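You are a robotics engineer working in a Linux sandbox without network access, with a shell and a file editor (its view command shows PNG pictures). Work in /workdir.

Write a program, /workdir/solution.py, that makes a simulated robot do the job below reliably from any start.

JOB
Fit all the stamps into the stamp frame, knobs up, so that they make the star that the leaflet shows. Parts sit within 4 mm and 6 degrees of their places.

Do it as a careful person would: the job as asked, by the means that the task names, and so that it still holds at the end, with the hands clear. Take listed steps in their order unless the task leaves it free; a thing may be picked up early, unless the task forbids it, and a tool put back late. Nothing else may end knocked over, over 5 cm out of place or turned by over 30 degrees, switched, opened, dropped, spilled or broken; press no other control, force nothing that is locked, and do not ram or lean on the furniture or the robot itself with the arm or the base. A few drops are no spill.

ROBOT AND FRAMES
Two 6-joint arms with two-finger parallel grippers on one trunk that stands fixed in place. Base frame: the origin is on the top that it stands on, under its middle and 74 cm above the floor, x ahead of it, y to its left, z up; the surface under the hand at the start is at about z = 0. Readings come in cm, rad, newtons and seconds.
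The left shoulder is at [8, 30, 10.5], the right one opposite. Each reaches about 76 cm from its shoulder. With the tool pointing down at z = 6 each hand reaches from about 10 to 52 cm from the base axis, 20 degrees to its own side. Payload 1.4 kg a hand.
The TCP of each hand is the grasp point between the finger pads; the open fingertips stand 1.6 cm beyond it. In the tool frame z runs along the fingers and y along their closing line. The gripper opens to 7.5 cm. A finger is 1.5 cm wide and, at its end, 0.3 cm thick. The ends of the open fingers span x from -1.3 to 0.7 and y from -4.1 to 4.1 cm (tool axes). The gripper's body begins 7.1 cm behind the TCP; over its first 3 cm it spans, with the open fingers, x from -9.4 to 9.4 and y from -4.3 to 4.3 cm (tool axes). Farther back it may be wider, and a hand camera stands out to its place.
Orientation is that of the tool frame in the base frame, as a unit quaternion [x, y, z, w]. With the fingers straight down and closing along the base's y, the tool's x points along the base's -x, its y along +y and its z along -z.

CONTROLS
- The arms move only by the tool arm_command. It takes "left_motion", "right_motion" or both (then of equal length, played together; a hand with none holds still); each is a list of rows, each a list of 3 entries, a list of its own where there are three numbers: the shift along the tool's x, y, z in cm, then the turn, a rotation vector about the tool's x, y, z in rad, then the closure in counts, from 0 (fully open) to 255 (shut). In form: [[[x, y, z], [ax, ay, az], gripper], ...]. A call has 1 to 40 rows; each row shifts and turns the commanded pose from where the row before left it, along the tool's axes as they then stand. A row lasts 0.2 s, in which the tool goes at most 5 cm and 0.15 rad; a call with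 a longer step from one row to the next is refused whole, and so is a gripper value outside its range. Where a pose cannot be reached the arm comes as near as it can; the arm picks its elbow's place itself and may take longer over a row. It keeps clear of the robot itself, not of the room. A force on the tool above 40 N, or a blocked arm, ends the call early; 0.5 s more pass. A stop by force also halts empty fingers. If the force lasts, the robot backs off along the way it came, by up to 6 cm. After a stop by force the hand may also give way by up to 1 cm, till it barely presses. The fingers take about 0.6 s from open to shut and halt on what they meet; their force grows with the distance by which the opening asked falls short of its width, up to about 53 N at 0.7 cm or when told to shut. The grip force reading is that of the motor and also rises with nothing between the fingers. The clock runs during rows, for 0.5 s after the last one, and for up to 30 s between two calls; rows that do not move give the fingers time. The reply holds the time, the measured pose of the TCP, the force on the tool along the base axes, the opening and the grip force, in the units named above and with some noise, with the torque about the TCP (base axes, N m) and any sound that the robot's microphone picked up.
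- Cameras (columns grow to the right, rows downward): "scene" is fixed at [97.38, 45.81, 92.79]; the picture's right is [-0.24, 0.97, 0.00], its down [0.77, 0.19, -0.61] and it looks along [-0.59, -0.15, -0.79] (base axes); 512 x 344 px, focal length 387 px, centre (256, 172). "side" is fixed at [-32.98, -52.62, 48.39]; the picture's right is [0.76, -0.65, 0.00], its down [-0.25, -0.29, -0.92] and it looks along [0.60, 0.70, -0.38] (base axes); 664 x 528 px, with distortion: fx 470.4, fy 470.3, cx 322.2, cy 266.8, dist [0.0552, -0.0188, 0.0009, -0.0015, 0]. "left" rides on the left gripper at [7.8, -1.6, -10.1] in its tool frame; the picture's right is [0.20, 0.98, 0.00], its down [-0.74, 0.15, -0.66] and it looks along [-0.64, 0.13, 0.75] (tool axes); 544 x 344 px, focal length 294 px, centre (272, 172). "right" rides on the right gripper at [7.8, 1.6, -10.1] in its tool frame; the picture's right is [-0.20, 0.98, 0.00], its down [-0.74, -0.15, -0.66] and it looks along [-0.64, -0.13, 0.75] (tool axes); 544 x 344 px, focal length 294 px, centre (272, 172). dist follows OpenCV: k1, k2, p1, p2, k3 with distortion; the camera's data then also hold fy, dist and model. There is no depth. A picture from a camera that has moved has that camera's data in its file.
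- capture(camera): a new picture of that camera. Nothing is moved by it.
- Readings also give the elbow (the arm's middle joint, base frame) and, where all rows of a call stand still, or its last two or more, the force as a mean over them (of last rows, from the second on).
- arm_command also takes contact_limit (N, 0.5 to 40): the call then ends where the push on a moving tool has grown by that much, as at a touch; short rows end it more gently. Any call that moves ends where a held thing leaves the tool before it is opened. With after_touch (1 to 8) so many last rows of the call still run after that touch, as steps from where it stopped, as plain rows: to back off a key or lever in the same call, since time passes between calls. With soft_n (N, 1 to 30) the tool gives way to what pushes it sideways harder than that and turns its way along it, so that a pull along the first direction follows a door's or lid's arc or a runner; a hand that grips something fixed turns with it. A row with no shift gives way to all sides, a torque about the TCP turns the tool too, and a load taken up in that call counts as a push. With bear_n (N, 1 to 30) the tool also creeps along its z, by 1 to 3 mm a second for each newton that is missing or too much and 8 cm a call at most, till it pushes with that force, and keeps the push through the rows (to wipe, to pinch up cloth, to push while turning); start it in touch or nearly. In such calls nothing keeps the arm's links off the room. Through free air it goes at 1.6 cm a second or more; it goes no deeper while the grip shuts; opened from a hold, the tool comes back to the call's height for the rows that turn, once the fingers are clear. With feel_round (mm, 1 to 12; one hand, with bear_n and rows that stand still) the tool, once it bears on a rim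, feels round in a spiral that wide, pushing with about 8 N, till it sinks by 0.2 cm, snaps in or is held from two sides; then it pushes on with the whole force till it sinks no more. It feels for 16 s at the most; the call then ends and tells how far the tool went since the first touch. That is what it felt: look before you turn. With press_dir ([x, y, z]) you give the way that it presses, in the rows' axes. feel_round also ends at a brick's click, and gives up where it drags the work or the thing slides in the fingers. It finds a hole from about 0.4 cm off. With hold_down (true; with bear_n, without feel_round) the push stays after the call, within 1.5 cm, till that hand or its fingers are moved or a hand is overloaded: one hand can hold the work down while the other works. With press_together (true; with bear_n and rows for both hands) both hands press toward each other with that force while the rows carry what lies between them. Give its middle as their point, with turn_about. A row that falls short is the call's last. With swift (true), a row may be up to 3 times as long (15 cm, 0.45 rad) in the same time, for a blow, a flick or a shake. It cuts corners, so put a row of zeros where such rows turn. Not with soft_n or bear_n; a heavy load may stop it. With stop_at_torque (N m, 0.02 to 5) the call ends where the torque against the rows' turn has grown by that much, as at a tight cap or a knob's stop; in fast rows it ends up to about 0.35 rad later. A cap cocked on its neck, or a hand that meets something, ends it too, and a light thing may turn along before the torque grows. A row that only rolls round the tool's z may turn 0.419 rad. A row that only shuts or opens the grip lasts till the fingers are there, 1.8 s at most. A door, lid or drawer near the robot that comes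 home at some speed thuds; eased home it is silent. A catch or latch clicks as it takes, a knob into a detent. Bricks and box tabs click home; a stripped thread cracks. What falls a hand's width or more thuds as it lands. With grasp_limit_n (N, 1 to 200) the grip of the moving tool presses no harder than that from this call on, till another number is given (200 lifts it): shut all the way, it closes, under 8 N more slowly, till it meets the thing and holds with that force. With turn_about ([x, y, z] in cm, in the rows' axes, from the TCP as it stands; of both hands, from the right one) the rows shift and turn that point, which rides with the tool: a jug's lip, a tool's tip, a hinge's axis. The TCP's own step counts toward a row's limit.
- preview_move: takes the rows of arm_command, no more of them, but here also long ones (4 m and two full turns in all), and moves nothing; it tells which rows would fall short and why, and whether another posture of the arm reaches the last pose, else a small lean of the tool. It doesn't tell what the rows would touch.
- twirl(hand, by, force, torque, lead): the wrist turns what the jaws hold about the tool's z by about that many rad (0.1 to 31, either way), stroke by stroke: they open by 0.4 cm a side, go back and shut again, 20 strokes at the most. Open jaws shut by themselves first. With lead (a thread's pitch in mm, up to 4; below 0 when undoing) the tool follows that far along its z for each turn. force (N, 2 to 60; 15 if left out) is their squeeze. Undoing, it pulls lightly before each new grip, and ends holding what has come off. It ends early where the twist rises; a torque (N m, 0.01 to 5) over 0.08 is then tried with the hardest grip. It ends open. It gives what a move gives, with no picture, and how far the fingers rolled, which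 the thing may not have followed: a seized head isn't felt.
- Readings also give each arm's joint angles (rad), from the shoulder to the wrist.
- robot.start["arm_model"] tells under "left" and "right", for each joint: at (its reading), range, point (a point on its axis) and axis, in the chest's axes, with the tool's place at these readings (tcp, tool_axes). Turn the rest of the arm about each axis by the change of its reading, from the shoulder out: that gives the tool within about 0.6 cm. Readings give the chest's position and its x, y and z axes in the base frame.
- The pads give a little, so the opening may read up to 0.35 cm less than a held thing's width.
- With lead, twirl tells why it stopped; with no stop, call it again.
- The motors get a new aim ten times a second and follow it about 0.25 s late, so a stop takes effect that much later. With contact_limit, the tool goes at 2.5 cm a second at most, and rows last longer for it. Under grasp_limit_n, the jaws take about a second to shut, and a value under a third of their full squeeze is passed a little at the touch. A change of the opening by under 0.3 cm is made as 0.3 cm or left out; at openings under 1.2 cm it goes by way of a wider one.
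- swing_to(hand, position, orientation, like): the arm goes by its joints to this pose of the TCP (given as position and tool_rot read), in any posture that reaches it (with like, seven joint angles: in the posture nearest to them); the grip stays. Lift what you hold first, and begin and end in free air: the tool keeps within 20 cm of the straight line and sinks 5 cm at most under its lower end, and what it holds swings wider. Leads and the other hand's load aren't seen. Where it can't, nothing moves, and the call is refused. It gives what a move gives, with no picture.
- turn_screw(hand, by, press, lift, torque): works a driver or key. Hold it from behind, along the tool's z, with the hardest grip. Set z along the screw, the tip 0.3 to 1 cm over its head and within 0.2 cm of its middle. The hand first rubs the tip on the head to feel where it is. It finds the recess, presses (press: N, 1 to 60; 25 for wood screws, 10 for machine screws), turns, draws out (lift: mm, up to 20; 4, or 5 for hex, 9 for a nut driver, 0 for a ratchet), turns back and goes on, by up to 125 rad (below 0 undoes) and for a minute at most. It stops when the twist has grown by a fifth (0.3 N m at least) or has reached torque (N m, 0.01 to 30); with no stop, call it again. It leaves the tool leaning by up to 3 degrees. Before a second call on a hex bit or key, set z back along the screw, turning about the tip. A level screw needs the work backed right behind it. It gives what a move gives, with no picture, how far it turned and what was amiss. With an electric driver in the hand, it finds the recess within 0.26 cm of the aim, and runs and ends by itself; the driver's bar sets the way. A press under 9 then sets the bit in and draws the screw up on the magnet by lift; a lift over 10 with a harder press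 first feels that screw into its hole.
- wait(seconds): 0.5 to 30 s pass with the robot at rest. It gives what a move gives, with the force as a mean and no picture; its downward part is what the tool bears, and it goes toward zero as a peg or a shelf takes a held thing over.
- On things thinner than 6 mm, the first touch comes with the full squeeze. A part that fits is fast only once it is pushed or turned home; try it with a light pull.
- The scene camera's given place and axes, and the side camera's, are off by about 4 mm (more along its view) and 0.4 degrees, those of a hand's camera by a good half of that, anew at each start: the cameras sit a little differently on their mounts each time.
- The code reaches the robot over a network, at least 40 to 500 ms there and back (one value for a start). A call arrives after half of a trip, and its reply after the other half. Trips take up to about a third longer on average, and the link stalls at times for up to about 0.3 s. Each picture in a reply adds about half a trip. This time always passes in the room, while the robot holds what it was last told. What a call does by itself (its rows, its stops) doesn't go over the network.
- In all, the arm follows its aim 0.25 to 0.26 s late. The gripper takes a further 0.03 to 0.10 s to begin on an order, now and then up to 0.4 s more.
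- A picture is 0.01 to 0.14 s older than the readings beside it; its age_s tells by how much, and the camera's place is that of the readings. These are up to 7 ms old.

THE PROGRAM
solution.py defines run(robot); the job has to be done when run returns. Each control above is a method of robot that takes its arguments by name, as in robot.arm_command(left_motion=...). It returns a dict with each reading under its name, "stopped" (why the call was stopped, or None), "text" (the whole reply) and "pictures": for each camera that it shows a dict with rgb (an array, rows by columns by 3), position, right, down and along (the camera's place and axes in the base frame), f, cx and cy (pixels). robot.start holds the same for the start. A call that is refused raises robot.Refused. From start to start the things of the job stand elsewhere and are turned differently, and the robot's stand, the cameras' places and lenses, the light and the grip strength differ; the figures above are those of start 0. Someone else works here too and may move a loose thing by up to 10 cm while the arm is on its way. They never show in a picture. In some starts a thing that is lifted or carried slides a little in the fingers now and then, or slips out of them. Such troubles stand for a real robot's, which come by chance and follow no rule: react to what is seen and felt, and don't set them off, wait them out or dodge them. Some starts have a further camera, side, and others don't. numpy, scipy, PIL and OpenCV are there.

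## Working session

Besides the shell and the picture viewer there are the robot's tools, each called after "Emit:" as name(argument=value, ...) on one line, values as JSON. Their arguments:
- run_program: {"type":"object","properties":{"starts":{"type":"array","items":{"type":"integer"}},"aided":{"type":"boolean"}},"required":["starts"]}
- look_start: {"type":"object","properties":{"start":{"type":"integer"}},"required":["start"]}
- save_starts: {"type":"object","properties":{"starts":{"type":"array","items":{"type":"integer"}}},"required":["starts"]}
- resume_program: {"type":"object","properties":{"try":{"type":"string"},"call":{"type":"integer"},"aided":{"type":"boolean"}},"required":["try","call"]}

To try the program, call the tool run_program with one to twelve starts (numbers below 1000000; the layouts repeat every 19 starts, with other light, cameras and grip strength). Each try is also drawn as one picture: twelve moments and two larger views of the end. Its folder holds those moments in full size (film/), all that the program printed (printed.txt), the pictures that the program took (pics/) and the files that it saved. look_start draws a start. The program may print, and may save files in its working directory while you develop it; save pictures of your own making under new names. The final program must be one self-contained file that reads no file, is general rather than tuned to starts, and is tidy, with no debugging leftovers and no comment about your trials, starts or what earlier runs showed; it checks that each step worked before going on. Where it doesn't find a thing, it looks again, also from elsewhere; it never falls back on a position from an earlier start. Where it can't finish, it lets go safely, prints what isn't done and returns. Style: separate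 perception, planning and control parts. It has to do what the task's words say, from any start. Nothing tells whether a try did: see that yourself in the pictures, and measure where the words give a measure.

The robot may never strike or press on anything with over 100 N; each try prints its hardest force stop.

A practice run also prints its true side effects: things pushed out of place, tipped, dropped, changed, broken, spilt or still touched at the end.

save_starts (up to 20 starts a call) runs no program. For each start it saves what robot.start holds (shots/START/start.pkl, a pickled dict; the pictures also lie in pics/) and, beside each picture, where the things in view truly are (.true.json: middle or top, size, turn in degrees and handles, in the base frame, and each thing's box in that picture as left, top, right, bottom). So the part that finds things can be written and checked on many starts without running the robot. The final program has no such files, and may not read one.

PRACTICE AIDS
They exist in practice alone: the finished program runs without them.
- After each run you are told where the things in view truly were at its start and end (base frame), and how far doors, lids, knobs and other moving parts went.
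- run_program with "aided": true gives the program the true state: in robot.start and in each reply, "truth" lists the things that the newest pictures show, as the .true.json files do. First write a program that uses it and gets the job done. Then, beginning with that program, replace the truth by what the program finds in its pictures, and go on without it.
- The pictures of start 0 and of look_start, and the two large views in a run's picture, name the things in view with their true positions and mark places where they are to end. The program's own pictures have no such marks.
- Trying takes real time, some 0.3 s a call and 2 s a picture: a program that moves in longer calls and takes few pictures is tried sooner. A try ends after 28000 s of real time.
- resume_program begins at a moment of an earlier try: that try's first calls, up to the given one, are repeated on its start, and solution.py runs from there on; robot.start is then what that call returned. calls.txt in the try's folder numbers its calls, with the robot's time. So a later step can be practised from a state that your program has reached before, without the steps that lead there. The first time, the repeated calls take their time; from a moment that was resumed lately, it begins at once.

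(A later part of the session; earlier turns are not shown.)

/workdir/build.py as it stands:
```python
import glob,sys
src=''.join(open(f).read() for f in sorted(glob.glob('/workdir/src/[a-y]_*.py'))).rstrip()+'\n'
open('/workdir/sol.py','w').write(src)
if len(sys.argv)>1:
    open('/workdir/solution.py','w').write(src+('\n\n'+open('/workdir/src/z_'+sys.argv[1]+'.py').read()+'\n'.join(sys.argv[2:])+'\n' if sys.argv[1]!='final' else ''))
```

```bash
cd /workdir; cat src/g_moves.py
```

```text
# ======================================================================================
# Planning: which stamp goes where, and in which grip
# ======================================================================================

PICK_OPENING, RELEASE_OPENING = 3.5, 2.6
GRIP_TILTS = np.radians([-20, -10, 0, 10, 20, 28, 35, 42, 48, 52, 55, 58, 60, 62])
RESTING_TILTS = np.radians([-20, 52])     # within these the tool can stand a stamp upright
RESTING_LEAN = 0.35                       # and within this sideways
SEATED_SHIFT, SEATED_TURN, SEATED_SLOPE = 0.33, np.radians(4.5), np.radians(3)
ENTRY_ROOM, LEAST_ROOM, SNUG_ROOM = 0.35, 0.12, -0.02
MOST_FUMBLES = 3
PLACING_TILTS = np.radians([21, 36])      # the steepest grips for the frame: preferred, at need


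@dataclass(eq=False)
class Move:
    """One stamp's way, to a place in the frame or to a free spot on the table."""
    arm: ArmModel
    stamp: Body
    grip: np.ndarray              # the tool's pose in the stamp's frame
    place: Place = None
    turn: np.ndarray = None       # which of its like-looking turns the stamp gets at the place
    spot: np.ndarray = None
    cost: float = 0.0


def misfit(shape, placed, wanted):
    """How far, seen from above, the plate's corners are from where they are wanted, at most."""
    return norm((plate_corners(shape, placed) - plate_corners(shape, wanted))[..., :2]).max(-1)


def lies_in(stamp, frame, place):
    """Whether a stamp lies flat on the frame's floor, near enough to a pose to be slid there."""
    return stamp.parent is frame and misfit(stamp.shape, stamp.pose, place) < 1.2 \
        and plate_corners(stamp.shape, stamp.pose)[:, 2].max() < FRAME_FLOOR + 0.35


def polygon_gap(a, b):
    """The gap between convex polygons (..., n, 2), negative where they overlap."""
    def beyond(a, b):
        normals = unit((np.roll(a, -1, -2) - a)[..., ::-1] * [1, -1])
        heights = ((b[..., None, :, :] - a[..., None, :]) * normals[..., None, :]).sum(-1)
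        return heights.min(-1).max(-1)

    return np.maximum(beyond(a, b), beyond(b, a))


def roomiest(place, neighbours, wanted):
    """The pose in the frame near a place's target that has up to so much room, and its room."""
    shape, best = STAMPS[place.colour], place.target
    steps = np.linspace(-1, 1, 17)
    grid = stack(steps[:, None, None], steps[:, None], 0.03 * steps[::4]).reshape(-1, 3)
    for scale in (1, 0.15):
        poses = best @ level_pose(*(scale * grid).T)
        corners = plate_corners(shape, poses)[..., :2]
        room = FRAME_INNER / 2 - np.abs(corners).max((1, 2))
        for other in neighbours:
            if norm(other.pose[:2, 3] - best[:2, 3]) < other.shape.radius + shape.radius + 1:
                room = np.minimum(room, polygon_gap(corners, plate_corners(other.shape, other.pose)[:, :2]))
        k = np.argmax(np.minimum(room, wanted) - 0.1 * misfit(shape, poses, place.target))
        best = poses[k]
    return best, room[k]


def knob_grips(arm):
    """Poses of the tool in a stamp's frame that pinch its knob, and what each one's tilt costs.

    The flattest take it high up with the fingertips and are rolled, to keep the camera off the table."""
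    heading, tilt = (grid.ravel() for grid in np.meshgrid(np.radians(np.arange(0, 360, 7.5)), GRIP_TILTS))
    flat, roll = ramp(tilt, *np.radians([53, 58])), 5 * np.maximum(0, tilt - np.radians(57.8))
    pinch = stack(-0.15, 0, 0.5 + 0.45 * np.sin(tilt) + 0.2 * flat)
    grips = (tool_pose(stack(0, 0, KNOB_MIDDLE + 0.3 * flat), heading, tilt)
             @ level_pose(0, 0, np.sign(arm.mount[1, 3]) * roll) @ pose(-pinch) @ inverse(arm.fingers.pose))
    return grips, 6 * (tilt - 0.1) ** 2 + 5 * roll


def righting_grips(arm, shape, placed):
    """The same for a tumbled stamp: its knob is pinched from any side, or else its plate by the faces."""
    heading, tilt = (grid.ravel() for grid in np.meshgrid(np.radians(np.arange(0, 360, 10)),
                                                          np.radians(np.arange(-60, 101, 10))))
    pinch = stack(-0.15, 0, 0.5 + 0.55 * np.abs(np.sin(tilt)))
    on_knob = tool_pose(KNOB_MIDDLE * Z, heading, tilt) @ pose(-pinch)
    rim = np.vstack([shape.outline, (shape.outline + np.roll(shape.outline, 1, 0)) / 2])
    on_plate = [tool_pose((0.72 * x, 0.72 * y, PLATE / 2), np.arctan2(-y, -x) + turn, QUARTER)
                @ level_pose(0, 0, roll, -0.9)
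                for x, y in rim for turn in np.linspace(-1.2, 1.2, 9) for roll in (QUARTER, -QUARTER)]
    grips = np.vstack([on_knob, on_plate]) @ inverse(arm.fingers.pose)
    costs = np.r_[3 * (tilt - np.clip(tilt, *RESTING_TILTS)) ** 2 + 0.5 * tilt ** 2, np.full(len(on_plate), 8)]
    return grips, costs + 4 * np.arccos(np.clip(-(placed @ grips)[:, 2, 2], -1, 1)) ** 2


def resting(shape, grip):
    """A held stamp's pose just over a spot, as upright as the tool can hold it down there."""
    x, y, z = grip[2, :3]
    tilt = np.clip(np.arctan2(-x, ramp(abs(y), 0.5, 0.8) - z), *RESTING_TILTS)
    lean = np.arcsin(np.clip(y, -RESTING_LEAN, RESTING_LEAN))
    up = grip[:3, :3] @ about(Y, tilt) @ about(X, lean) @ -Z
    leaning = pose(rotation=about(unit(np.cross(up, Z)), np.arccos(np.clip(up[2], -1, 1))))
    return pose((0.25 - plate_corners(shape, leaning)[:, 2].min()) * Z) @ leaning


def strain(arm, tools):
    """How awkward it is for the arm to come down to each pose; infinite if it can't."""
    q = arm.readings_for(np.stack([tools, hovering(tools)]))
    room = joint_room(arm, q).min(0) - JOINT_MARGIN - 0.03
    cost = 0.04 / (np.maximum(room, 0) + 0.03) + 0.15 * q[0, ..., 5] ** 2 + (q[0, ..., 4] - QUARTER) ** 2
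    return np.where(room > 0, cost, np.inf)


def cheapest_first(costs, most):
    order = np.argsort(costs, axis=None)[:most]
    return [np.unravel_index(k, costs.shape) for k in order if np.isfinite(costs.flat[k])]


class Planner:
    """Chooses the next move from what the world shows."""

    def __init__(self, world):
        self.world = world
        self.layouts = {way: star_places(way) for way in (True, False)}
        self.failed = []                          # moves that didn't work
        self.fumbles = collections.Counter()      # how often in a row an arm did not get a stamp
        self.resettings = collections.Counter()   # how often each seated stamp was set anew

    def failures(self, stamp=None, place=None):
        return sum(move.stamp is stamp or place is not None and move.place is place for move in self.failed)

    @property
    def places(self):
        return self.layouts[bool(self.world.red_on_right >= 0)]

    def in_frame(self):
        return [stamp for stamp in self.world.stamps
                if stamp.parent is self.world.frame and not stamp.missed]

    def seated(self):
        """The stamps that lie flat in their places, by place."""
        seats = {}
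        for stamp, place in itertools.product(self.in_frame(), self.places):
            if stamp.shape.name == place.colour:
                offset = inverse(place.nominal) @ stamp.pose
                turn = np.angle(np.exp(1j * stamp.shape.turns * yaw_of(offset))) / stamp.shape.turns
                if norm(offset[:3, 3]) < SEATED_SHIFT and abs(turn) < SEATED_TURN \
                        and slope_of(offset) < SEATED_SLOPE:
                    seats[place] = stamp
        return seats

    def open_places(self):
        """The empty places of the leaflet's first unfinished step."""
        seats = self.seated()
        empty = [place for place in self.places if place not in seats]
        return [place for place in empty if place.colour == empty[0].colour]

    def due_stamps(self):
        """The loose stamps that the leaflet's first unfinished step asks for."""
        colours = {place.colour for place in self.open_places()}
        return [stamp for stamp in self.world.stamps
                if stamp.parent is None and not stamp.missed and stamp.shape.name in colours]

    def space(self, arm, opening, ignoring=()):
        """The space of an arm once the other is parked."""
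        others = []
        for other in self.world.arms.values():
            if other is not arm:
                tools = [] if other.parked else parking_poses(self.world, other)
                others.append(other.solids(other.readings_for(tools[0]) if len(tools) else None, ARM_MARGIN))
        return Space(self.world, arm, opening, others, ignoring)

    def entry(self, place, stamp, wanted=ENTRY_ROOM):
        return roomiest(place, [other for other in self.in_frame() if other is not stamp], wanted)

    def grips(self, arm, stamp, placed):
        """The grips in which the arm could have the stamp, and their costs."""
        if stamp.parent is arm and placed is None:
            return inverse(stamp.pose)[None], np.zeros(1)
        placed = stamp.placed() if placed is None else placed
        grips, costs = righting_grips(arm, stamp.shape, placed) if tumbled(placed) else knob_grips(arm)
        for failed in self.failed:
            if failed.stamp is stamp and failed.arm is arm:
                costs = costs + 2 * np.exp(-norm(to_twist(inverse(failed.grip) @ grips)[:, 3:]) / 0.3)
        return grips, costs + strain(arm, placed @ grips)

    def arms_for(self, stamp):
        if isinstance(stamp.parent, ArmModel):
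            return [stamp.parent]
        return [arm for arm in self.world.arms.values() if self.fumbles[arm, stamp] < MOST_FUMBLES]

    def to_frame(self, stamp, places, tilt, spot=None):
        """The best move that takes a stamp straight to one of the places, from a spot if given."""
        moves, held = [], spot is None and isinstance(stamp.parent, ArmModel)
        if held and stamp.pivoted:
            return None
        source = stamp.placed() if spot is None else spot
        ends = list(itertools.product(places, stamp.shape.like_turns))
        goals = np.array([self.world.frame.placed() @ place.target @ turn for place, turn in ends])
        extras = np.array([0.7 * self.failures(place=place)
                           - 3 * lies_in(stamp, self.world.frame, place.nominal @ turn) for place, turn in ends])
        for arm in self.arms_for(stamp) if spot is None else self.world.arms.values():
            grips, costs = self.grips(arm, stamp, spot)
            usable = np.isfinite(costs) & (grips[:, 2, 2] < -np.cos(tilt + 0.15 * held))
            if not usable.any():
                continue
            grips = grips[usable]
            costs = costs[usable] + strain(arm, goals[:, None] @ grips) + extras[:, None]
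            picking = self.space(arm, PICK_OPENING, [stamp])
            placing = self.space(arm, RELEASE_OPENING, [stamp])
            for end, k in cheapest_first(costs, 150):
                if (held or picking.lets_take(stamp.shape, source, grips[k], 0.1)) \
                        and placing.lets_down(goals[end] @ grips[k], -0.2 if held else 0.1):
                    moves.append(Move(arm, stamp, grips[k], *ends[end], cost=costs[end, k]))
                    break
        return min(moves, key=lambda move: move.cost, default=None)

    def best_grip(self, arm, stamp, ignoring=()):
        grips, costs = self.grips(arm, stamp, None)
        space = self.space(arm, PICK_OPENING, [stamp, *ignoring])
        for k in cheapest_first(costs, 400):
            if stamp.parent is arm or space.lets_take(stamp.shape, stamp.placed(), grips[k]):
                return Move(arm, stamp, grips[k], cost=costs[k])
        return None

    def free_spots(self, stamp):
        """Spots on the table with room for the stamp, and how unhandy each is for the frame's arm."""
        world = self.world
        spots = stack(np.arange(12, 50, 2.0)[:, None],
                      world.leaflet.placed()[1, 3] + np.arange(-42, 43, 2.0), 0).reshape(-1, 3)
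        room = distance_to(world.solids(but=stamp), spots + Z) - stamp.shape.radius
        reach = {arm: norm(spots - arm.base) for arm in world.arms.values()}
        free = (room > 1.2) & (np.min(list(reach.values()), 0) > 13 + stamp.shape.radius)
        if stamp.parent is None:
            free &= norm(spots - stamp.pose[:3, 3]) > 8
        placer = min(reach, key=lambda arm: norm(world.frame.placed()[:3, 3] - arm.base))
        costs = ((reach[placer] - 30) / 12) ** 2 + 1.5 / np.clip(room, 1, 4)
        for failed in self.failed:
            if failed.spot is not None:
                costs = costs + 2 * np.exp(-norm(spots - failed.spot[:3, 3]) / 5)
        return spots[free], (costs + norm(spots - stamp.placed()[:3, 3]) / 60)[free]

    def to_table(self, stamp, places=(), tilt=None):
        """The best move to a free spot; given places, to one from which the stamp gets there."""
        moves = [move for arm in self.arms_for(stamp) if (move := self.best_grip(arm, stamp))]
        spots, unhandy = self.free_spots(stamp)
        goals = pose(spots[:, None], about(Z, np.radians(np.arange(0, 360, 20))))
        for move in sorted(moves, key=lambda move: move.cost):
            grip = squared(move.grip)
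            tools = goals @ resting(stamp.shape, grip) @ grip
            costs = unhandy[:, None] + strain(move.arm, tools)
            space, trials = self.space(move.arm, PICK_OPENING, [stamp]), 0
            for k in cheapest_first(costs, 400):
                if trials < 25 and space.lets_down(tools[k], 0.1):
                    trials += 1
                    if not places or self.to_frame(stamp, places, tilt, goals[k]):
                        move.spot, move.cost = goals[k], move.cost + costs[k]
                        return move
        return None

    def deliver(self, stamps, places):
        """The best move that brings one of the stamps to one of the places, or nearer to it."""
        stamps = sorted(stamps, key=self.failures)
        for tilt in PLACING_TILTS:
            moves = [move for stamp in stamps if (move := self.to_frame(stamp, places, tilt))]
            if moves:
                return min(moves, key=lambda move: move.cost + self.failures(move.stamp))
            for stamp in stamps:
                if move := self.to_table(stamp, places, tilt):
                    return move
        return None

    def make_way(self, stamps):
        """A move that takes away a loose stamp which is in the way of picking one of these."""
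        loose = [stamp for stamp in self.world.stamps if stamp.parent is None]
        for stamp, arm in itertools.product(stamps, self.world.arms.values()):
            if wish := self.best_grip(arm, stamp, loose):
                for other in loose:
                    alone = self.space(arm, PICK_OPENING, [s for s in loose if s is not other] + [stamp])
                    if other is not stamp and not alone.lets_take(stamp.shape, stamp.placed(), wish.grip) \
                            and (move := self.to_table(other)):
                        return move
        return None

    def crowding(self, places):
        """A seated stamp that has to be set better before these places have room, with its place."""
        for place in places:
            if self.entry(place, None)[1] < LEAST_ROOM:
                offsets = {seat: min(misfit(stamp.shape, stamp.pose, seat.target @ turn)
                                     for turn in stamp.shape.like_turns) - 0.05 * self.resettings[stamp]
                           for seat, stamp in self.seated().items()
                           if self.entry(place, stamp)[1] > self.entry(place, None)[1] + 0.005}
                if offsets and max(offsets.values()) > 0.06:
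                    return max(offsets, key=offsets.get)
        return None

    def strays(self):
        """The stamps that lie in the frame out of place, or anywhere askew, the highest first."""
        seated = self.seated().values()
        strays = [stamp for stamp in self.world.stamps if not stamp.missed and stamp not in seated
                  and (stamp.parent is self.world.frame or slope_of(stamp.pose) > 0.15 or stamp.pose[2, 3] > 0.8)]
        return sorted(strays, key=lambda stamp: self.failures(stamp) - stamp.placed()[2, 3])

    def next_move(self):
        """The next move of an empty hand; None if there is none to be made."""
        places, seats = self.open_places(), self.seated()
        for stray in self.strays():
            if move := self.move_for(stray):
                return move
        if seat := self.crowding(places):
            self.resettings[seats[seat]] += 1
            if move := self.to_frame(seats[seat], [seat], PLACING_TILTS[-1]):
                return move
        return self.deliver(self.due_stamps(), places) or self.make_way(self.due_stamps())

    def move_for(self, stamp):
        """Where a held or stray stamp goes: to a place that it is in or whose step has come, else aside."""
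        due, seats = self.open_places(), self.seated()
        places = [place for place in self.places if place.colour == stamp.shape.name and place not in seats
                  and (place in due or any(lies_in(stamp, self.world.frame, place.nominal @ turn)
                                           for turn in stamp.shape.like_turns))
                  and self.entry(place, stamp)[1] > 0]
        return (places and self.deliver([stamp], places)) or self.to_table(stamp)
```

```bash
cd /workdir; cat src/h_control.py
```

```text
# ======================================================================================
# Control: driving the arms
# ======================================================================================

FRICTION = np.array([5, 13, 10.5, 7.5, 7.5, 6]) / 1000      # how far each joint trails its command
BRISK, GENTLE, ROW_TURN, MOST_ROWS = 4.0, 1.5, 0.135, 40    # cm and rad a row, rows a call
EMPTY_GRIP = 0.7                  # narrower than this, the fingers hold no knob


class Setback(Exception):
    """A step did not work, and the job has to be planned anew from where it stands."""


class Driver:
    """Sends the arms along paths, and keeps the world in step with the readings and pictures."""

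    def __init__(self, robot, world):
        self.robot, self.world = robot, world
        self.told = {arm: arm.joints for arm in world.arms.values()}
        self.closure = dict.fromkeys(self.told, 0)
        self.trim = dict.fromkeys(self.told, 0.0)

    def look(self, arm):
        return self.world.observe(arm, self.robot.capture(camera=arm.side)["pictures"][arm.side])

    def start_afresh(self, arm):
        """After a stop, the next rows count from where the arm stands."""
        self.told[arm], self.trim[arm] = arm.joints, 0.0

    def send(self, arm, twists, **options):
        rows = [[twist[:3].tolist(), twist[3:].tolist(), self.closure[arm]] for twist in twists]
        arm.parked = False
        try:
            reply = self.robot.arm_command(**{arm.side + "_motion": rows}, **options)
        except self.robot.Refused as refusal:
            self.start_afresh(arm)
            raise Setback(str(refusal)) from refusal
        for each in self.told:
            each.opening = reply[each.side + "_grip_width"]
            each.moved_to(read_pose(reply, each.side))
        if reply["stopped"] or "out of reach" in reply["text"] or "would meet" in reply["text"]:
            self.start_afresh(arm)
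            raise Setback(reply["stopped"] or "the arm fell short")
        if self.world.held_by(arm) and arm.opening < EMPTY_GRIP:
            raise Setback("the stamp has slipped out")

    def set_opening(self, arm, opening):
        """Sets the opening that the fingers take from the next row on."""
        self.closure[arm] = round(255 * (1 - opening / FULL_OPENING))

    def grip(self, arm, opening):
        self.set_opening(arm, opening)
        self.send(arm, np.zeros((2, 6)))

    def follow(self, arm, legs, pace=1.0):
        """Runs along legs of true poses, each joint's command leading by that joint's friction."""
        stops = [arm.joints]
        for leg in legs:
            q = np.vstack([stops[-1], arm.readings_for(leg[1:])])
            tools = chain(arm.base, q)[0]
            twists = to_twist(inverse(tools[:-1]) @ tools[1:])
            step = pace * np.where(leg[1:, 2, 3] < TRAVEL_HEIGHT - 2.5, GENTLE, BRISK)
            rows = np.r_[0, np.maximum(norm(twists[:, :3]) / step, norm(twists[:, 3:]) / ROW_TURN).cumsum()]
            if rows[-1] > 0.02 or leg is legs[-1]:
                shares = np.linspace(0, rows[-1], 2 + int(rows[-1]))[1:]
                stops += list(stack(*(np.interp(shares, rows, joint) for joint in q.T)))
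            if rows[-1] > 2:
                stops.append(stops[-1])
        change = np.diff(stops, axis=0) / FRICTION
        commands = stops[1:] + FRICTION * change / (np.abs(change) + 0.12)
        self.play(arm, commands)
        self.set_trim(arm, self.trim[arm] + 0.3 * np.clip(arm.joints - stops[-1], -FRICTION, FRICTION))

    def set_trim(self, arm, trim):
        """Later commands make up for this much by which the joints came to rest off their aims."""
        trim = np.clip(trim, -1.2 * FRICTION, 1.2 * FRICTION)
        self.told[arm], self.trim[arm] = self.told[arm] + trim - self.trim[arm], trim

    def play(self, arm, commands):
        """Sends joint commands as rows; a step that is too long for one row is split."""
        joints = [self.told[arm]]
        for command in commands:
            twist = to_twist(inverse(chain(arm.base, joints[-1])[0]) @ chain(arm.base, command)[0])
            parts = 1 + int(max(norm(twist[:3]) / 4.7, norm(twist[3:]) / 0.145))
            joints += list(np.linspace(joints[-1], command, parts + 1)[1:])
        tools = chain(arm.base, np.array(joints))[0]
        twists = to_twist(inverse(tools[:-1]) @ tools[1:])
        for first in range(0, len(twists), MOST_ROWS):
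            self.told[arm] = joints[min(first + MOST_ROWS, len(twists))]
            self.send(arm, twists[first:first + MOST_ROWS])

    def shift(self, arm, tool, pace=1.0):
        self.follow(arm, [straight(arm.placed(), tool)], pace)

    def rise(self, arm):
        """Lifts the tool clear of the stamps, as far as the joints allow."""
        way = straight(arm.placed(), above(arm.placed()), 12)
        within = (joint_room(arm, arm.readings_for(way)) > JOINT_MARGIN) | (way[:, 2, 3] < TRAVEL_HEIGHT + 0.1)
        self.shift(arm, way[np.flatnonzero(within).max(initial=0)])

    def touch_down(self, arm):
        """Lowers the tool until it, or what it holds, rests on something."""
        tool = arm.placed()
        step = np.r_[-0.5 * tool[2, :3], 0, 0, 0]
        try:
            self.send(arm, np.tile(step, (int(np.clip(2 * (tool[2, 3] - 2), 1, MOST_ROWS)), 1)),
                      contact_limit=10)
        except Setback:
            pass
        self.start_afresh(arm)

    def come_down(self, arm, tool):
        """Goes from a viewing pose to above the tool's pose, and down to it."""
        self.follow(arm, [straight(arm.placed(), hovering(tool)), straight(hovering(tool), tool)])

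    def space(self, arm):
        others = [other.solids(growth=ARM_MARGIN) for other in self.told if other is not arm]
        return Space(self.world, arm, max(arm.opening, PICK_OPENING), others)

    def travel(self, arm, goal):
        """Goes to a goal at travel height; False, and nothing moves, if no way there is free."""
        space = self.space(arm)
        legs = space.clearance(goal[None])[0] > 0 and space.route(goal)
        if legs:
            self.set_trim(arm, self.trim[arm] / 2)
            self.trim[arm] = 0.0
            self.follow(arm, legs)
        return bool(legs)

    def park(self, arm):
        if not arm.parked:
            self.set_opening(arm, 0)
            any(self.travel(arm, tool) for tool in parking_poses(self.world, arm))
            arm.parked = True

    def clear_for(self, arm):
        for other in self.told:
            if other is not arm:
                self.park(other)


# ======================================================================================
# Control: the job
# ======================================================================================

MOST_STEPS, MOST_SETBACKS, MOST_RETRIES, MOST_ENTRIES, MOST_VIEWS = 110, 40, 3, 3, 45
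OVER_PLATES, INSIDE, OVER_FLOOR = PLATE + 0.3, 0.45, 0.2    # heights of a stamp over the floor


class Job:
    def __init__(self, robot):
        self.world = World(robot.start)
        self.planner, self.driver = Planner(self.world), Driver(robot, self.world)
        self.active = self.world.arms["left"]
        self.retries = 0          # with the stamp that is held, in its present grip
        self.unfound = []         # the shapes that the last search left lacking
        for arm in self.world.arms.values():
            self.world.observe(arm, robot.start["pictures"][arm.side])

    def use(self, arm):
        self.active = arm
        self.driver.clear_for(arm)

    def search(self):
        """Looks over the table from ever new places until nothing is lacking."""
        search, holding = Search(self.world), self.world.held_by(self.active)
        for _ in range(MOST_VIEWS):
            lacking = self.world.lacking()
            if all(shape in self.unfound or holding and shape.is_stamp for shape in lacking):
                return
            for arm, tool in search.views(self.active):
                if (arm is self.active or not holding) \
                        and self.planner.space(arm, 0).clearance(tool[None])[0] > 0:
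                    self.use(arm)
                    self.driver.set_opening(arm, 0)
                    if self.driver.travel(arm, tool):
                        self.driver.look(arm)
                        search.note(arm)
                        break
        self.unfound = self.world.lacking()

    def go_to_view(self, arm, tool):
        """Travels to where the camera shows the spot at which the tool is to work."""
        views = [viewing(tool, farther) for farther in (0, 3, 6)] + [above(tool)]
        if not any(self.driver.travel(arm, view) for view in views):
            raise Setback("no way is free")

    def see(self, arm, *bodies):
        """Takes a picture in which these bodies have to show, from a little aside at need."""
        for aside in (0, 1, -2):
            if aside:
                self.driver.shift(arm, pose(0.4 * Z) @ arm.placed() @ level_pose(0, 0, 0.03 * aside))
            fits = self.driver.look(arm).fits
            unseen = [body for body in bodies if not any(body in (b, b.parent) for b in fits)]
            if not unseen:
                return
            if any(body.missed for body in unseen):
                break
        raise Setback(f"the {unseen[0].shape.name} one isn't where it was expected")

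    def take_hold(self, move):
        """Finds the stamp once more, brings the fingers round its knob and shuts them."""
        arm, stamp, driver = move.arm, move.stamp, self.driver

        def aim(since, allowed):
            placed, space = stamp.placed(), self.planner.space(arm, PICK_OPENING, [stamp])
            sunk = (plate_corners(stamp.shape, since) - plate_corners(stamp.shape, placed))[:, 2]
            if stamp.missed or misfit(stamp.shape, placed, since) > allowed or sunk.max() > 0.8 \
                    or not space.lets_take(stamp.shape, placed, move.grip, -0.3):
                raise Setback("the stamp lies differently than planned")
            return placed @ move.grip

        self.planner.fumbles[arm, stamp] += 1
        self.use(arm)
        driver.set_opening(arm, PICK_OPENING)
        self.go_to_view(arm, stamp.placed() @ move.grip)
        before = stamp.placed()
        self.see(arm, stamp)
        aim(before, 2.5)
        driver.come_down(arm, lead_in(stamp.placed(), move.grip))
        before = stamp.placed()
        driver.look(arm)
        tool = aim(before, 1.0)
        for _ in range(4):
            driver.shift(arm, tool)
            miss = norm(arm.placed()[:3, 3] - tool[:3, 3])
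            if miss < (0.1 if stamp.parent else 0.2):
                break
        if miss > 0.45:
            raise Setback("the fingers did not get to the knob")
        driver.grip(arm, 0)
        if not EMPTY_GRIP < arm.opening < 2 * KNOB_RADIUS + 0.4:
            raise Setback("the fingers did not close on the knob")
        self.world.take_up(stamp, arm)
        self.retries = self.planner.fumbles[arm, stamp] = 0

    def pick(self, move):
        self.take_hold(move)
        self.driver.rise(move.arm)
        self.driver.look(move.arm)

    def watch(self, move):
        """Takes a picture on the way down; for the frame, the stamp has to be held as it was taken."""
        self.see(move.arm, *((move.stamp, self.world.frame) if move.place else ()))
        if move.place and move.stamp.pivoted:
            raise Setback("the stamp has tipped in the fingers")

    def steer(self, move, goal, tolerance, looks):
        """Brings the held stamp to goal() by readings and pictures; returns what it is off by."""
        arm, stamp = move.arm, move.stamp

        def error():
            corners = plate_corners(stamp.shape, stamp.placed()) - plate_corners(stamp.shape, wanted)
            return max(norm(corners[:, :2]).max(), np.abs(corners[:, 2]).max() / 3)

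        wanted = goal()
        for _ in range(looks):
            for _ in range(4):
                self.driver.shift(arm, wanted @ inverse(stamp.pose))
                if error() < 0.8 * tolerance:
                    break
            self.watch(move)
            wanted = goal()
            if error() < tolerance:
                break
        return error()

    def over_place(self, move, height, room=ENTRY_ROOM):
        """The stamp's pose at a height over its place, shifted so that it has up to so much room."""
        entry = self.planner.entry(move.place, move.stamp, room)[0]
        return self.world.frame.placed() @ pose(height * Z) @ entry @ move.turn

    def enter(self, move):
        """Lines the stamp up and takes it down past its neighbours' edges; False if it stays out."""
        arm, stamp = move.arm, move.stamp
        room = self.planner.entry(move.place, stamp)[1]
        if room < 0:
            raise Setback("the place has no room")
        if self.steer(move, lambda: self.over_place(move, OVER_PLATES),
                      np.clip(0.5 * room, 0.06, 0.2), 4) > max(room, 0.15):
            return False
        for height in (PLATE - 0.1, PLATE - 0.4, PLATE - 0.7) * bool(room < 0.3) + (INSIDE,):
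            wanted = self.over_place(move, height)
            self.driver.shift(arm, wanted @ inverse(stamp.pose), 0.4)
            if stamp.placed()[2, 3] > wanted[2, 3] + 0.35:
                break
        self.see(arm, stamp)
        corners = plate_corners(stamp.shape, inverse(self.world.frame.placed()) @ stamp.placed())
        return corners[:, 2].max() < FRAME_FLOOR + INSIDE + 0.4

    def settle(self, move):
        """Slides the held stamp, just over the floor, snugly into its place and lets go of it."""
        self.steer(move, lambda: self.over_place(move, OVER_FLOOR, SNUG_ROOM), 0.07, 3)
        self.let_go(move.arm)
        self.see(move.arm, move.stamp)
        if self.planner.seated().get(move.place) is not move.stamp:
            raise Setback("the stamp does not sit in its place")
        self.world.daring = 0.0

    def put_in_frame(self, move):
        arm, stamp = move.arm, move.stamp
        expected = self.over_place(move, 0)
        self.go_to_view(arm, expected @ inverse(stamp.pose))
        self.watch(move)
        if misfit(stamp.shape, self.over_place(move, 0), expected) > 1.5 or FRAME in self.world.lacking():
            raise Setback("the frame has moved")
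        self.driver.come_down(arm, self.over_place(move, OVER_PLATES + 0.5) @ inverse(stamp.pose))
        for _ in range(MOST_ENTRIES):
            if self.enter(move):
                return self.settle(move)
            rise = self.over_place(move, OVER_PLATES + 0.5)[2, 3] - stamp.placed()[2, 3]
            self.driver.shift(arm, pose(rise * Z) @ arm.placed())
            self.see(arm, stamp)
        raise Setback("the stamp does not go in")

    def readjust(self, move):
        """Moves a stamp that is already between its neighbours, without lifting it out."""
        self.take_hold(move)
        self.driver.look(move.arm)
        self.settle(move)

    def put_on_table(self, move):
        arm, stamp = move.arm, move.stamp

        def over_spot():
            return move.spot @ resting(stamp.shape, inverse(stamp.pose))

        self.go_to_view(arm, over_spot() @ inverse(stamp.pose))
        self.driver.look(arm)
        if not (norm(self.planner.free_spots(stamp)[0] - move.spot[:3, 3]) < 2.5).any():
            raise Setback("the spot is not free")
        self.driver.come_down(arm, raised(over_spot() @ inverse(stamp.pose), 1.0))
        self.steer(move, over_spot, 0.15, 2)
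        self.let_go(arm)
        self.driver.look(arm)

    def let_go(self, arm):
        stamp = self.world.held_by(arm)
        if slope_of(stamp.placed()) > 0.7:
            self.world.lose(stamp)
        else:
            self.world.put_down(stamp)
        self.driver.grip(arm, RELEASE_OPENING)
        self.go_to_view(arm, arm.placed())

    def recover(self):
        """Gets the active hand back up after a setback, and notes a stamp that it has lost."""
        arm = self.active
        stamp, low = self.world.held_by(arm), arm.placed()[2, 3] < TRAVEL_HEIGHT - 1
        lost = stamp and arm.opening < EMPTY_GRIP
        if lost:
            self.world.lose(stamp)
        if low and not self.world.held_by(arm):
            self.driver.grip(arm, max(RELEASE_OPENING, arm.opening + 0.4 * (arm.opening < PICK_OPENING - 0.5)))
        if low or lost:
            self.driver.rise(arm)
        if low or stamp:
            self.driver.look(arm)

    def inspect(self):
        """Looks at the whole frame once more; True if every stamp still sits in its place."""
        since = self.world.pictures
        arm, middle = self.active, self.world.frame.placed()[:3, 3]
        self.driver.set_opening(arm, 0)
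        ahead = np.arctan2(*(middle - arm.base)[1::-1])
        for heading in ahead + np.array([0.7, -0.7, 0, 1.3, -1.3]):
            back = about(Z, heading) @ (-2 * X)
            if self.driver.travel(arm, tool_pose(middle + back + 14 * Z, heading, 0.15)):
                self.driver.look(arm)
            if all(stamp.last_seen > since for stamp in self.planner.in_frame()):
                break
        return not self.planner.open_places()

    def step(self):
        """Does the next thing that the job needs; True once it is done."""
        world, planner = self.world, self.planner
        if world.frame and not planner.open_places() and self.inspect():
            return True
        self.search()
        stamp = world.held_by(self.active)
        if stamp:
            self.retries += 1
            move = self.retries <= MOST_RETRIES and planner.move_for(stamp)
        else:
            move = world.frame and world.leaflet and planner.open_places() and planner.next_move()
            if not move:
                self.think_again()
                raise Setback("no stamp can be fetched")
            stamp = move.stamp
            if move.place and lies_in(stamp, world.frame, move.place.nominal @ move.turn):
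                self.attempt(self.readjust, move)
                return False
            self.attempt(self.pick, move)
            move = (move.place and planner.to_frame(stamp, [move.place], PLACING_TILTS[-1])
                    or planner.move_for(stamp))
        if not (move := move or planner.to_table(stamp)):
            raise Setback("the stamp can't be put anywhere")
        self.attempt(self.put_in_frame if move.place else self.put_on_table, move)
        return False

    def think_again(self):
        """With no move left: searches anew, narrows the margins, and at last doubts what was found."""
        self.unfound = []
        self.planner.fumbles.clear()
        for stamp in self.planner.due_stamps():
            stamp.doubted = self.world.daring == 1
        self.world.daring = min(1.0, self.world.daring + 0.5)

    def attempt(self, action, move):
        try:
            action(move)
        except Setback:
            self.planner.failed.append(move)
            raise

    def work(self):
        setbacks, recovered = 0, True
        for _ in range(MOST_STEPS):
            try:
                if not recovered:
                    self.recover()
                recovered = True
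                if self.step():
                    return
            except (Setback, np.linalg.LinAlgError) as setback:
                print("Setback:", setback)
                setbacks, recovered = setbacks + 1, False
                if setbacks > MOST_SETBACKS:
                    return

    def put_aside(self):
        """Lays a held stamp on a free spot of the table."""
        stamp = self.world.held_by(self.active)
        if stamp and (move := self.planner.to_table(stamp)):
            self.put_on_table(move)

    def set_down(self):
        """Lowers a held stamp right where it is and lets go of it."""
        if self.world.held_by(self.active):
            self.driver.touch_down(self.active)
            self.let_go(self.active)

    def finish(self):
        """Lets go of what is held, takes the hands away and tells what is left undone."""
        parkings = [functools.partial(self.driver.park, arm) for arm in self.world.arms.values()]
        for action in (self.recover, self.put_aside, self.set_down, self.recover, *parkings):
            try:
                action()
            except Setback as setback:
                print("Setback:", setback)
        seats = self.planner.seated()
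        undone = [place.colour for place in self.planner.places if place not in seats]
        print("Not in place: " + ", ".join(undone) if undone else "All stamps sit in their places.")


def run(robot):
    job = Job(robot)
    try:
        job.work()
    finally:
        job.finish()
```

```bash
cd /workdir; cat src/z_dev.py; cat mock.py; cat tr.sh tv.sh ov.py
```

```text
import pickle, time, os, traceback
np.set_printoptions(precision=2,suppress=True,linewidth=200)
class Recorder:
    def __init__(self, robot):
        self._r = robot; self.start = robot.start; self.Refused = robot.Refused
        self.n = 0; self.f = open('log.pkl', 'wb'); self.t=0; self.last={}; self.odd=''
        pickle.dump(('start', {}, dict(robot.start), 0, None), self.f)
    def __getattr__(self, name):
        fn = getattr(self._r, name)
        def call(**kw):
            t = time.time(); r = fn(**kw); self.n += 1; self.t=r.get('t',self.t); self.last=r
            pickle.dump((name, kw, dict(r), time.time() - t, None), self.f); self.f.flush()
            return r
        return call
REC=None
def say(*a):
    with open('trace.txt','a') as f: print(f'[{REC.n} {REC.t:.0f}s {time.time()-REC.t0:.0f}]',*a,file=f)
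def overlay(look,shot,sc=1.5):
    im=cv2.resize(shot['rgb'][...,::-1],None,fx=sc,fy=sc,interpolation=cv2.INTER_CUBIC); pic=look.picture
    cam=inverse(look.arm.camera.placed()); txt=[]
    for b in look.world.things():
        P=cam@b.placed(); e=facing_edges(b.shape,inverse(P)[:3,3]); pts=apply(P,e[:,0]); ok=(pts[:,2]>2)&pic.shows(pts)
        if not ok.any(): continue
        ok&=in_sight(np.zeros(3),pts,np.vstack([look.blockers(b),move_solids(P,b.shape.solids,-.09)]))
        if not ok.any(): continue
        f=look.fits.get(b); col=(0,255,0) if f else (0,0,255) if b.missed else (0,200,255)
        uv=pic.pixels(pts[ok])
        for p in uv: cv2.circle(im,tuple(np.round(((p+.5)*sc-.5)*16).astype(int)),12,col,-1,cv2.LINE_AA,4)
        if f: txt.append((uv.mean(0)*sc,f'{b.shape.name[0]}{f.matched*100:.0f}/{f.colour*100:.0f}'))
    im=np.ascontiguousarray(im[::-1,::-1])
    for p,t in txt:
        o=(int(im.shape[1]-p[0]),int(im.shape[0]-p[1])); cv2.putText(im,t,o,0,.4,(0,0,0),3,cv2.LINE_AA); cv2.putText(im,t,o,0,.4,(255,255,255),1,cv2.LINE_AA)
    return im
def where(b):
    P=b.placed(); return f'{b.shape.name}#{b.block.start}({P[0,3]:.1f},{P[1,3]:.1f},{P[2,3]:.2f},{np.degrees(yaw_of(P)):.0f}/{np.degrees(slope_of(P)):.1f})'
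def patch(cls,name,before=None,after=None):
    old=getattr(cls,name)
    def new(*a,**k):
        if before: before(*a,**k)
        r=old(*a,**k)
        if after: after(r,*a,**k)
        return r
    setattr(cls,name,new)
def seen(look,w,arm,shot):
    os.makedirs('ov',exist_ok=True); cv2.imwrite(f'ov/{REC.n:04d}.jpg',overlay(look,shot))
    h=w.held_by(arm)
    if not h and (o:=odd(getattr(REC,'last',{}))) and o!=getattr(REC,'odd',''): say('TRUTH',o); REC.odd=o
    for k in look.fits:
        if k.shape.is_stamp and k is not h and k.taken is not None and (k.sightings<3 or slope_of(k.pose)>.1): say('FOUND',where(k),k.sightings,round(look.fits[k].matched,2),round(look.fits[k].knob,2),apply(k.placed(),np.array([2*Z]))[0])
    say('  look',arm.side[0],arm.placed()[:3,3],' '.join(f'{k.shape.name[:2]}{"*" if k.sightings==1 else ""}{"H" if k is h else ""}{f.matched*100:.0f}' for k,f in look.fits.items()),'|',' '.join('MISSED '+where(k) for k in w.things() if k.missed),where(h) if h else '',np.round(to_twist(h.pose@about_)[:3],2) if h else '')
about_=pose(KNOB_MIDDLE*Z)
def tell(tag):
    def f(job,m): say(tag,m.arm.side,where(m.stamp),'tilt',round(np.degrees(np.arccos(-m.grip[2,2]))),'cost',round(m.cost,2),'->',m.place.nominal[:2,3] if m.place else m.spot[:2,3])
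    return f
def placed_(r,job,m):
    o=inverse(m.place.target@m.turn)@m.stamp.pose; say('PLACED',m.place.colour,'off',m.stamp.pose[:2,3]-m.place.target[:2,3],round(np.degrees(yaw_of(o)),1),'of',len(job.planner.seated()))
DROP=0
def drop(job,m):
    if not DROP: return
    rng=job.__dict__.setdefault('rng',np.random.default_rng(int(abs(REC.start['left_position'][0]*1e4))))
    if rng.random()>DROP*(.4 if m.stamp.shape.name=='blue' else 1): return
    arm=m.arm; tool=viewing(job.over_place(m,0)@inverse(m.stamp.pose))
    for _ in range(20):
        goal=tool.copy(); goal[:2,3]=job.world.frame.placed()[:2,3]+rng.uniform(-11,11,2)
        if job.driver.travel(arm,goal): break
    else: return
    job.driver.set_opening(arm,2.2); job.driver.shift(arm,pose(np.r_[rng.uniform(-3,3,2),0])@arm.placed())
    say('DROP',where(m.stamp)); REC.tell=2; job.driver.grip(arm,0)
def odd(r):
    return ' '.join(f"{t['name']}{t['centre']}t{t['tilt']}" for t in r.get('truth',[]) if t['name'].endswith('stamp') and (t['tilt']>3 or min(abs(t['centre'][2]-2),abs(t['centre'][2]-3.6))>.3))
def run(robot):
    global REC
    patch(Job,'put_in_frame',drop)
    REC=robot=Recorder(robot); REC.t0=time.time()
    patch(World,'observe',after=seen); patch(Job,'pick',tell('PICK')); patch(Job,'put_in_frame',tell('PUT'),placed_); patch(Job,'readjust',tell('ADJUST'),placed_); patch(Job,'enter',after=lambda r,j,m: say('  enter' if r else 'ENTRY FAILED',round(j.planner.entry(m.place,m.stamp)[1],2))); patch(Job,'put_on_table',tell('RELAY'))
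    patch(Job,'steer',after=lambda r,j,m,g,t,*a: say('  steer',round(r,3),'tol',round(t,3)))
    patch(Driver,'grip',after=lambda r,d,arm,o: say('  grip',o,arm.opening))
    patch(Setback,'__init__',lambda s,*a: say('SETBACK',*a))
    patch(Job,'search',after=lambda r,j: j.world.lacking() and say('LACKING',[s.name for s in j.world.lacking()]))
    job=Job(robot)
    try:
        job.work(); job.finish()
    except Exception:
        say(traceback.format_exc()); print(traceback.format_exc())
    for b in job.world.things(): say(where(b))
import sys,time,traceback; import sol; from sol import *; from viz import truth_poses; from common import start,truth
np.set_printoptions(precision=1,suppress=True,linewidth=200)
class Fake:
    class Refused(Exception): pass
    def __init__(s,i):
        s.start=start(i); s.cmd={k:read_pose(s.start,k) for k in ('left','right')}; s.base={k:np.r_[s.start['arm_model'][k]['point'][0][:2],0] for k in s.cmd}
        s.q={k:joints_of(s.base[k],s.cmd[k]) for k in s.cmd}; s.w={k:7.5 for k in s.cmd}; s.t=0; s.pics=0; s.calls=0
    def capture(s,camera): s.pics+=1; return {'pictures':{camera:None}}
    def arm_command(s,**kw):
        s.calls+=1
        for k,rows in kw.items():
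            k=k.split('_')[0]; assert 1<=len(rows)<=40
            for p,r,g in rows:
                assert norm(np.array(p))<=5 and norm(np.array(r))<=.15,(p,r)
                s.cmd[k]=s.cmd[k]@from_twist(np.r_[p,r]); x=joints_of(s.base[k],s.cmd[k])-s.q[k]; s.q[k]=s.q[k]+x-FRICTION*np.tanh(x/FRICTION); s.t+=.2
            s.w[k]=7.5*(1-g/255); T=chain(s.base[k],s.q[k])[0]
            if s.w[k]<1.4 and any(b.parent is s.world.arms[k] or norm(apply(b.placed(),np.array([3.05*Z]))[0]-T[:3,3])<1.5 for b in s.world.stamps): s.w[k]=1.4
        s.t+=.7; out={'stopped':None,'text':''}
        for k in s.cmd:
            T=chain(s.base[k],s.q[k])[0]; out[k+'_position']=T[:3,3]; out[k+'_tool_rot']=Rotation.from_matrix(T[:3,:3]).as_quat(); out[k+'_grip_width']=s.w[k]
        return out
def layout(i,rng):
    out=[];n=0
    for k,T in truth_poses(truth(i)):
        T=level_pose(*T[:2,3],yaw_of(T))
        if k=='frame': out.append((FRAME,T)); y0=round(T[1,3]/10)*10; out.append((LEAFLET,level_pose(51,y0+1,0)))
        else:
            c={'sq':'blue','lt':'white','ysq':'yellow'}.get(k) or ('red','teal')[(n:=n+1)%2]; out.append((STAMPS[c],T))
    for c,shape in STAMPS.items():
        while sum(s is shape for s,_ in out)<(1 if c=='yellow' else 4):
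            p=np.array([rng.uniform(10,52),y0+rng.uniform(-52,52),0])
            if distance_to(np.vstack([move_solids(T,s.solids) for s,T in out]),p+.5*Z)>shape.radius+2 and min(norm(p-[6,30,0]),norm(p-[6,-30,0]),norm(p))>12+shape.radius: out.append((shape,level_pose(*p[:2],rng.uniform(0,6.3))))
    return out
def main(i,verbose):
    rob=Fake(i); todo=layout(i,np.random.default_rng(i)); log=[]
    def observe(w,arm,shot):
        rob.world=w; w.pictures+=1; cam=arm.camera.placed()
        def vis(shape,T):
            x,y,z=apply(inverse(cam)@T,shape.edges[:,0]).T; ok=(z>3)&(abs(x)<.9*z)&(abs(y)<.57*z)&(norm(stack(x,y,z))<50)
            if arm.opening<1 and not w.held_by(arm): ok&=(abs(x)>.25*z)|(y<.05*z)
            return ok.mean()>(.6 if shape.is_stamp else .2)
        for k,(shape,T) in list(enumerate(todo))[::-1]:
            if vis(shape,T):
                b=Body(shape,None,T); w.filter.add(b,LEVEL); todo.pop(k); w.stamps.append(b) if shape.is_stamp else setattr(w,shape.name,b)
        class L: fits={}
        for b in w.things():
            if vis(b.shape,b.placed()):
                b.sightings+=1; b.last_seen=w.pictures; L.fits[b]=1
                w.red_on_right+=b.shape is LEAFLET; w.frame_lead+=.15*(b.shape is FRAME)
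        return L
    World.observe=observe; job=Job(rob)
    for name in ('pick','put_in_frame','put_on_table','search'):
        def wrap(name,old):
            def f(m=None):
                if name=='search':
                    p=rob.pics; old()
                    if rob.pics>p: log.append(f'search{rob.pics-p}')
                    return
                if verbose: print(name,m.arm.side,m.stamp.shape.name,m.stamp.placed()[:3,3],round(np.degrees(np.arccos(-m.grip[2,2]))),round(m.cost,1),m.place.nominal[:2,3] if m.place else m.spot[:2,3],round(rob.t),round(time.process_time()-t0,1))
                if name=='put_on_table': log.append(f'{m.arm.side[0]}{np.degrees(np.arccos(-m.grip[2,2])):.0f}')
                return old(m)
            return f
        setattr(job,name,wrap(name,getattr(job,name)))
    t0=time.process_time(); sol.MOST_SETBACKS=3
    job.work(); job.finish(); print(i,'t',round(rob.t),'calls',rob.calls,'pics',rob.pics,'cpu',round(time.process_time()-t0),*log,flush=True)
if __name__=='__main__':
    for i in sys.argv[1:]: main(int(i),len(sys.argv)==2)
#!/bin/bash
# brief trace: tr.sh RUN [from] [to]
awk -v a=${2:-0} -v b=${3:-99999} '{n=substr($1,2)+0} /^\[/ && n>=a && n<=b' runs/$1/trace.txt | grep -v "  look\|  steer\|  grip\|  enter\|\] [a-z]*#" | sed 's/ cost [0-9.-]*//; s/ [0-9]*\] /] /' | cut -c1-150
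#!/bin/bash
awk -v a=${2:-0} -v b=${3:-99999} '{n=substr($1,2)+0} /^\[/ && n>=a && n<=b' runs/$1/trace.txt | sed 's/ [0-9]*s [0-9]*\] */] /' | cut -c1-210
import sys,cv2,numpy as np
run=sys.argv[1]; ims=[]
for n in sys.argv[2:]:
    im=cv2.imread(f'runs/{run}/ov/{int(n):04d}.jpg'); cv2.putText(im,n,(5,20),0,.7,(255,0,255),2); ims.append(im)
if len(ims)>4: ims=[cv2.resize(i,None,fx=.7,fy=.7,interpolation=cv2.INTER_AREA) for i in ims]
c=1 if len(ims)==1 else 2 if len(ims)<=4 else 3
while len(ims)%c: ims.append(ims[0]*0)
cv2.imwrite('v/a.png',np.vstack([np.hstack(ims[k:k+c]) for k in range(0,len(ims),c)]))
```

```bash
cd /workdir; export OMP_NUM_THREADS=1; python build.py dev MOST_SETBACKS=60 MOST_STEPS=200 DROP=0.5; (timeout 500 python mock.py 0 2 4 6 8 10 12 14 16 18 > o1.txt 2>&1 &) ; timeout 500 python mock.py 1 3 5 7 9 11 13 15 17 > o2.txt 2>&1; sleep 20; cat o1.txt o2.txt
```

```text
All stamps sit in their places.
0 t 517 calls 291 pics 182 cpu 10 search11 l42 r35 l58 r10 l48
All stamps sit in their places.
2 t 579 calls 321 pics 195 cpu 14 search13 l10 l10 l42 l10 r35 l28 r42
All stamps sit in their places.
4 t 515 calls 287 pics 178 cpu 8 search13 l35 r42 l10 l10
All stamps sit in their places.
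6 t 598 calls 302 pics 183 cpu 12 search19 r10 l28 r20 r10
All stamps sit in their places.
8 t 644 calls 333 pics 200 cpu 23 search17 l28 l0 l10 r28 l42 l10 l10
All stamps sit in their places.
10 t 469 calls 265 pics 163 cpu 8 search10 l10 l10
All stamps sit in their places.
12 t 530 calls 291 pics 181 cpu 8 search16 l35 r28 l10 r28
All stamps sit in their places.
14 t 500 calls 282 pics 175 cpu 9 search11 r10 l35 l28 r10
All stamps sit in their places.
16 t 554 calls 298 pics 182 cpu 8 search11 l10 l10 l48 r35 l20
All stamps sit in their places.
18 t 538 calls 289 pics 177 cpu 6 search12 l20 l10 r35 l10
All stamps sit in their places.
1 t 532 calls 304 pics 191 cpu 13 search14 l48 r10 r20 l35 l52 l35
All stamps sit in their places.
3 t 563 calls 299 pics 182 cpu 12 search12 r28 r0 r10 r10 r10
All stamps sit in their places.
5 t 533 calls 296 pics 183 cpu 10 search13 r10 r20 r10 l48 r20
All stamps sit in their places.
7 t 477 calls 272 pics 173 cpu 8 search14 l42 r10 l52
All stamps sit in their places.
9 t 576 calls 308 pics 189 cpu 15 search12 r35 r10 l35 r20 l42 r42
All stamps sit in their places.
11 t 527 calls 290 pics 180 cpu 8 search15 l20 l48 l10 l10
All stamps sit in their places.
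13 t 570 calls 306 pics 186 cpu 30 search15 l52 r35 l20 l0 l10
All stamps sit in their places.
15 t 513 calls 288 pics 178 cpu 7 search13 l20 r35 l10 l10
All stamps sit in their places.
17 t 550 calls 316 pics 199 cpu 8 search16 l52 l58 r10 l35 r10 l42 l35
```

```bash
cd /workdir; python build.py dev MOST_SETBACKS=25; tail -3 solution.py; grep -n "^DROP" solution.py
```

```text
        say(traceback.format_exc()); print(traceback.format_exc())
    for b in job.world.things(): say(where(b))
MOST_SETBACKS=25
2322:DROP=0
```

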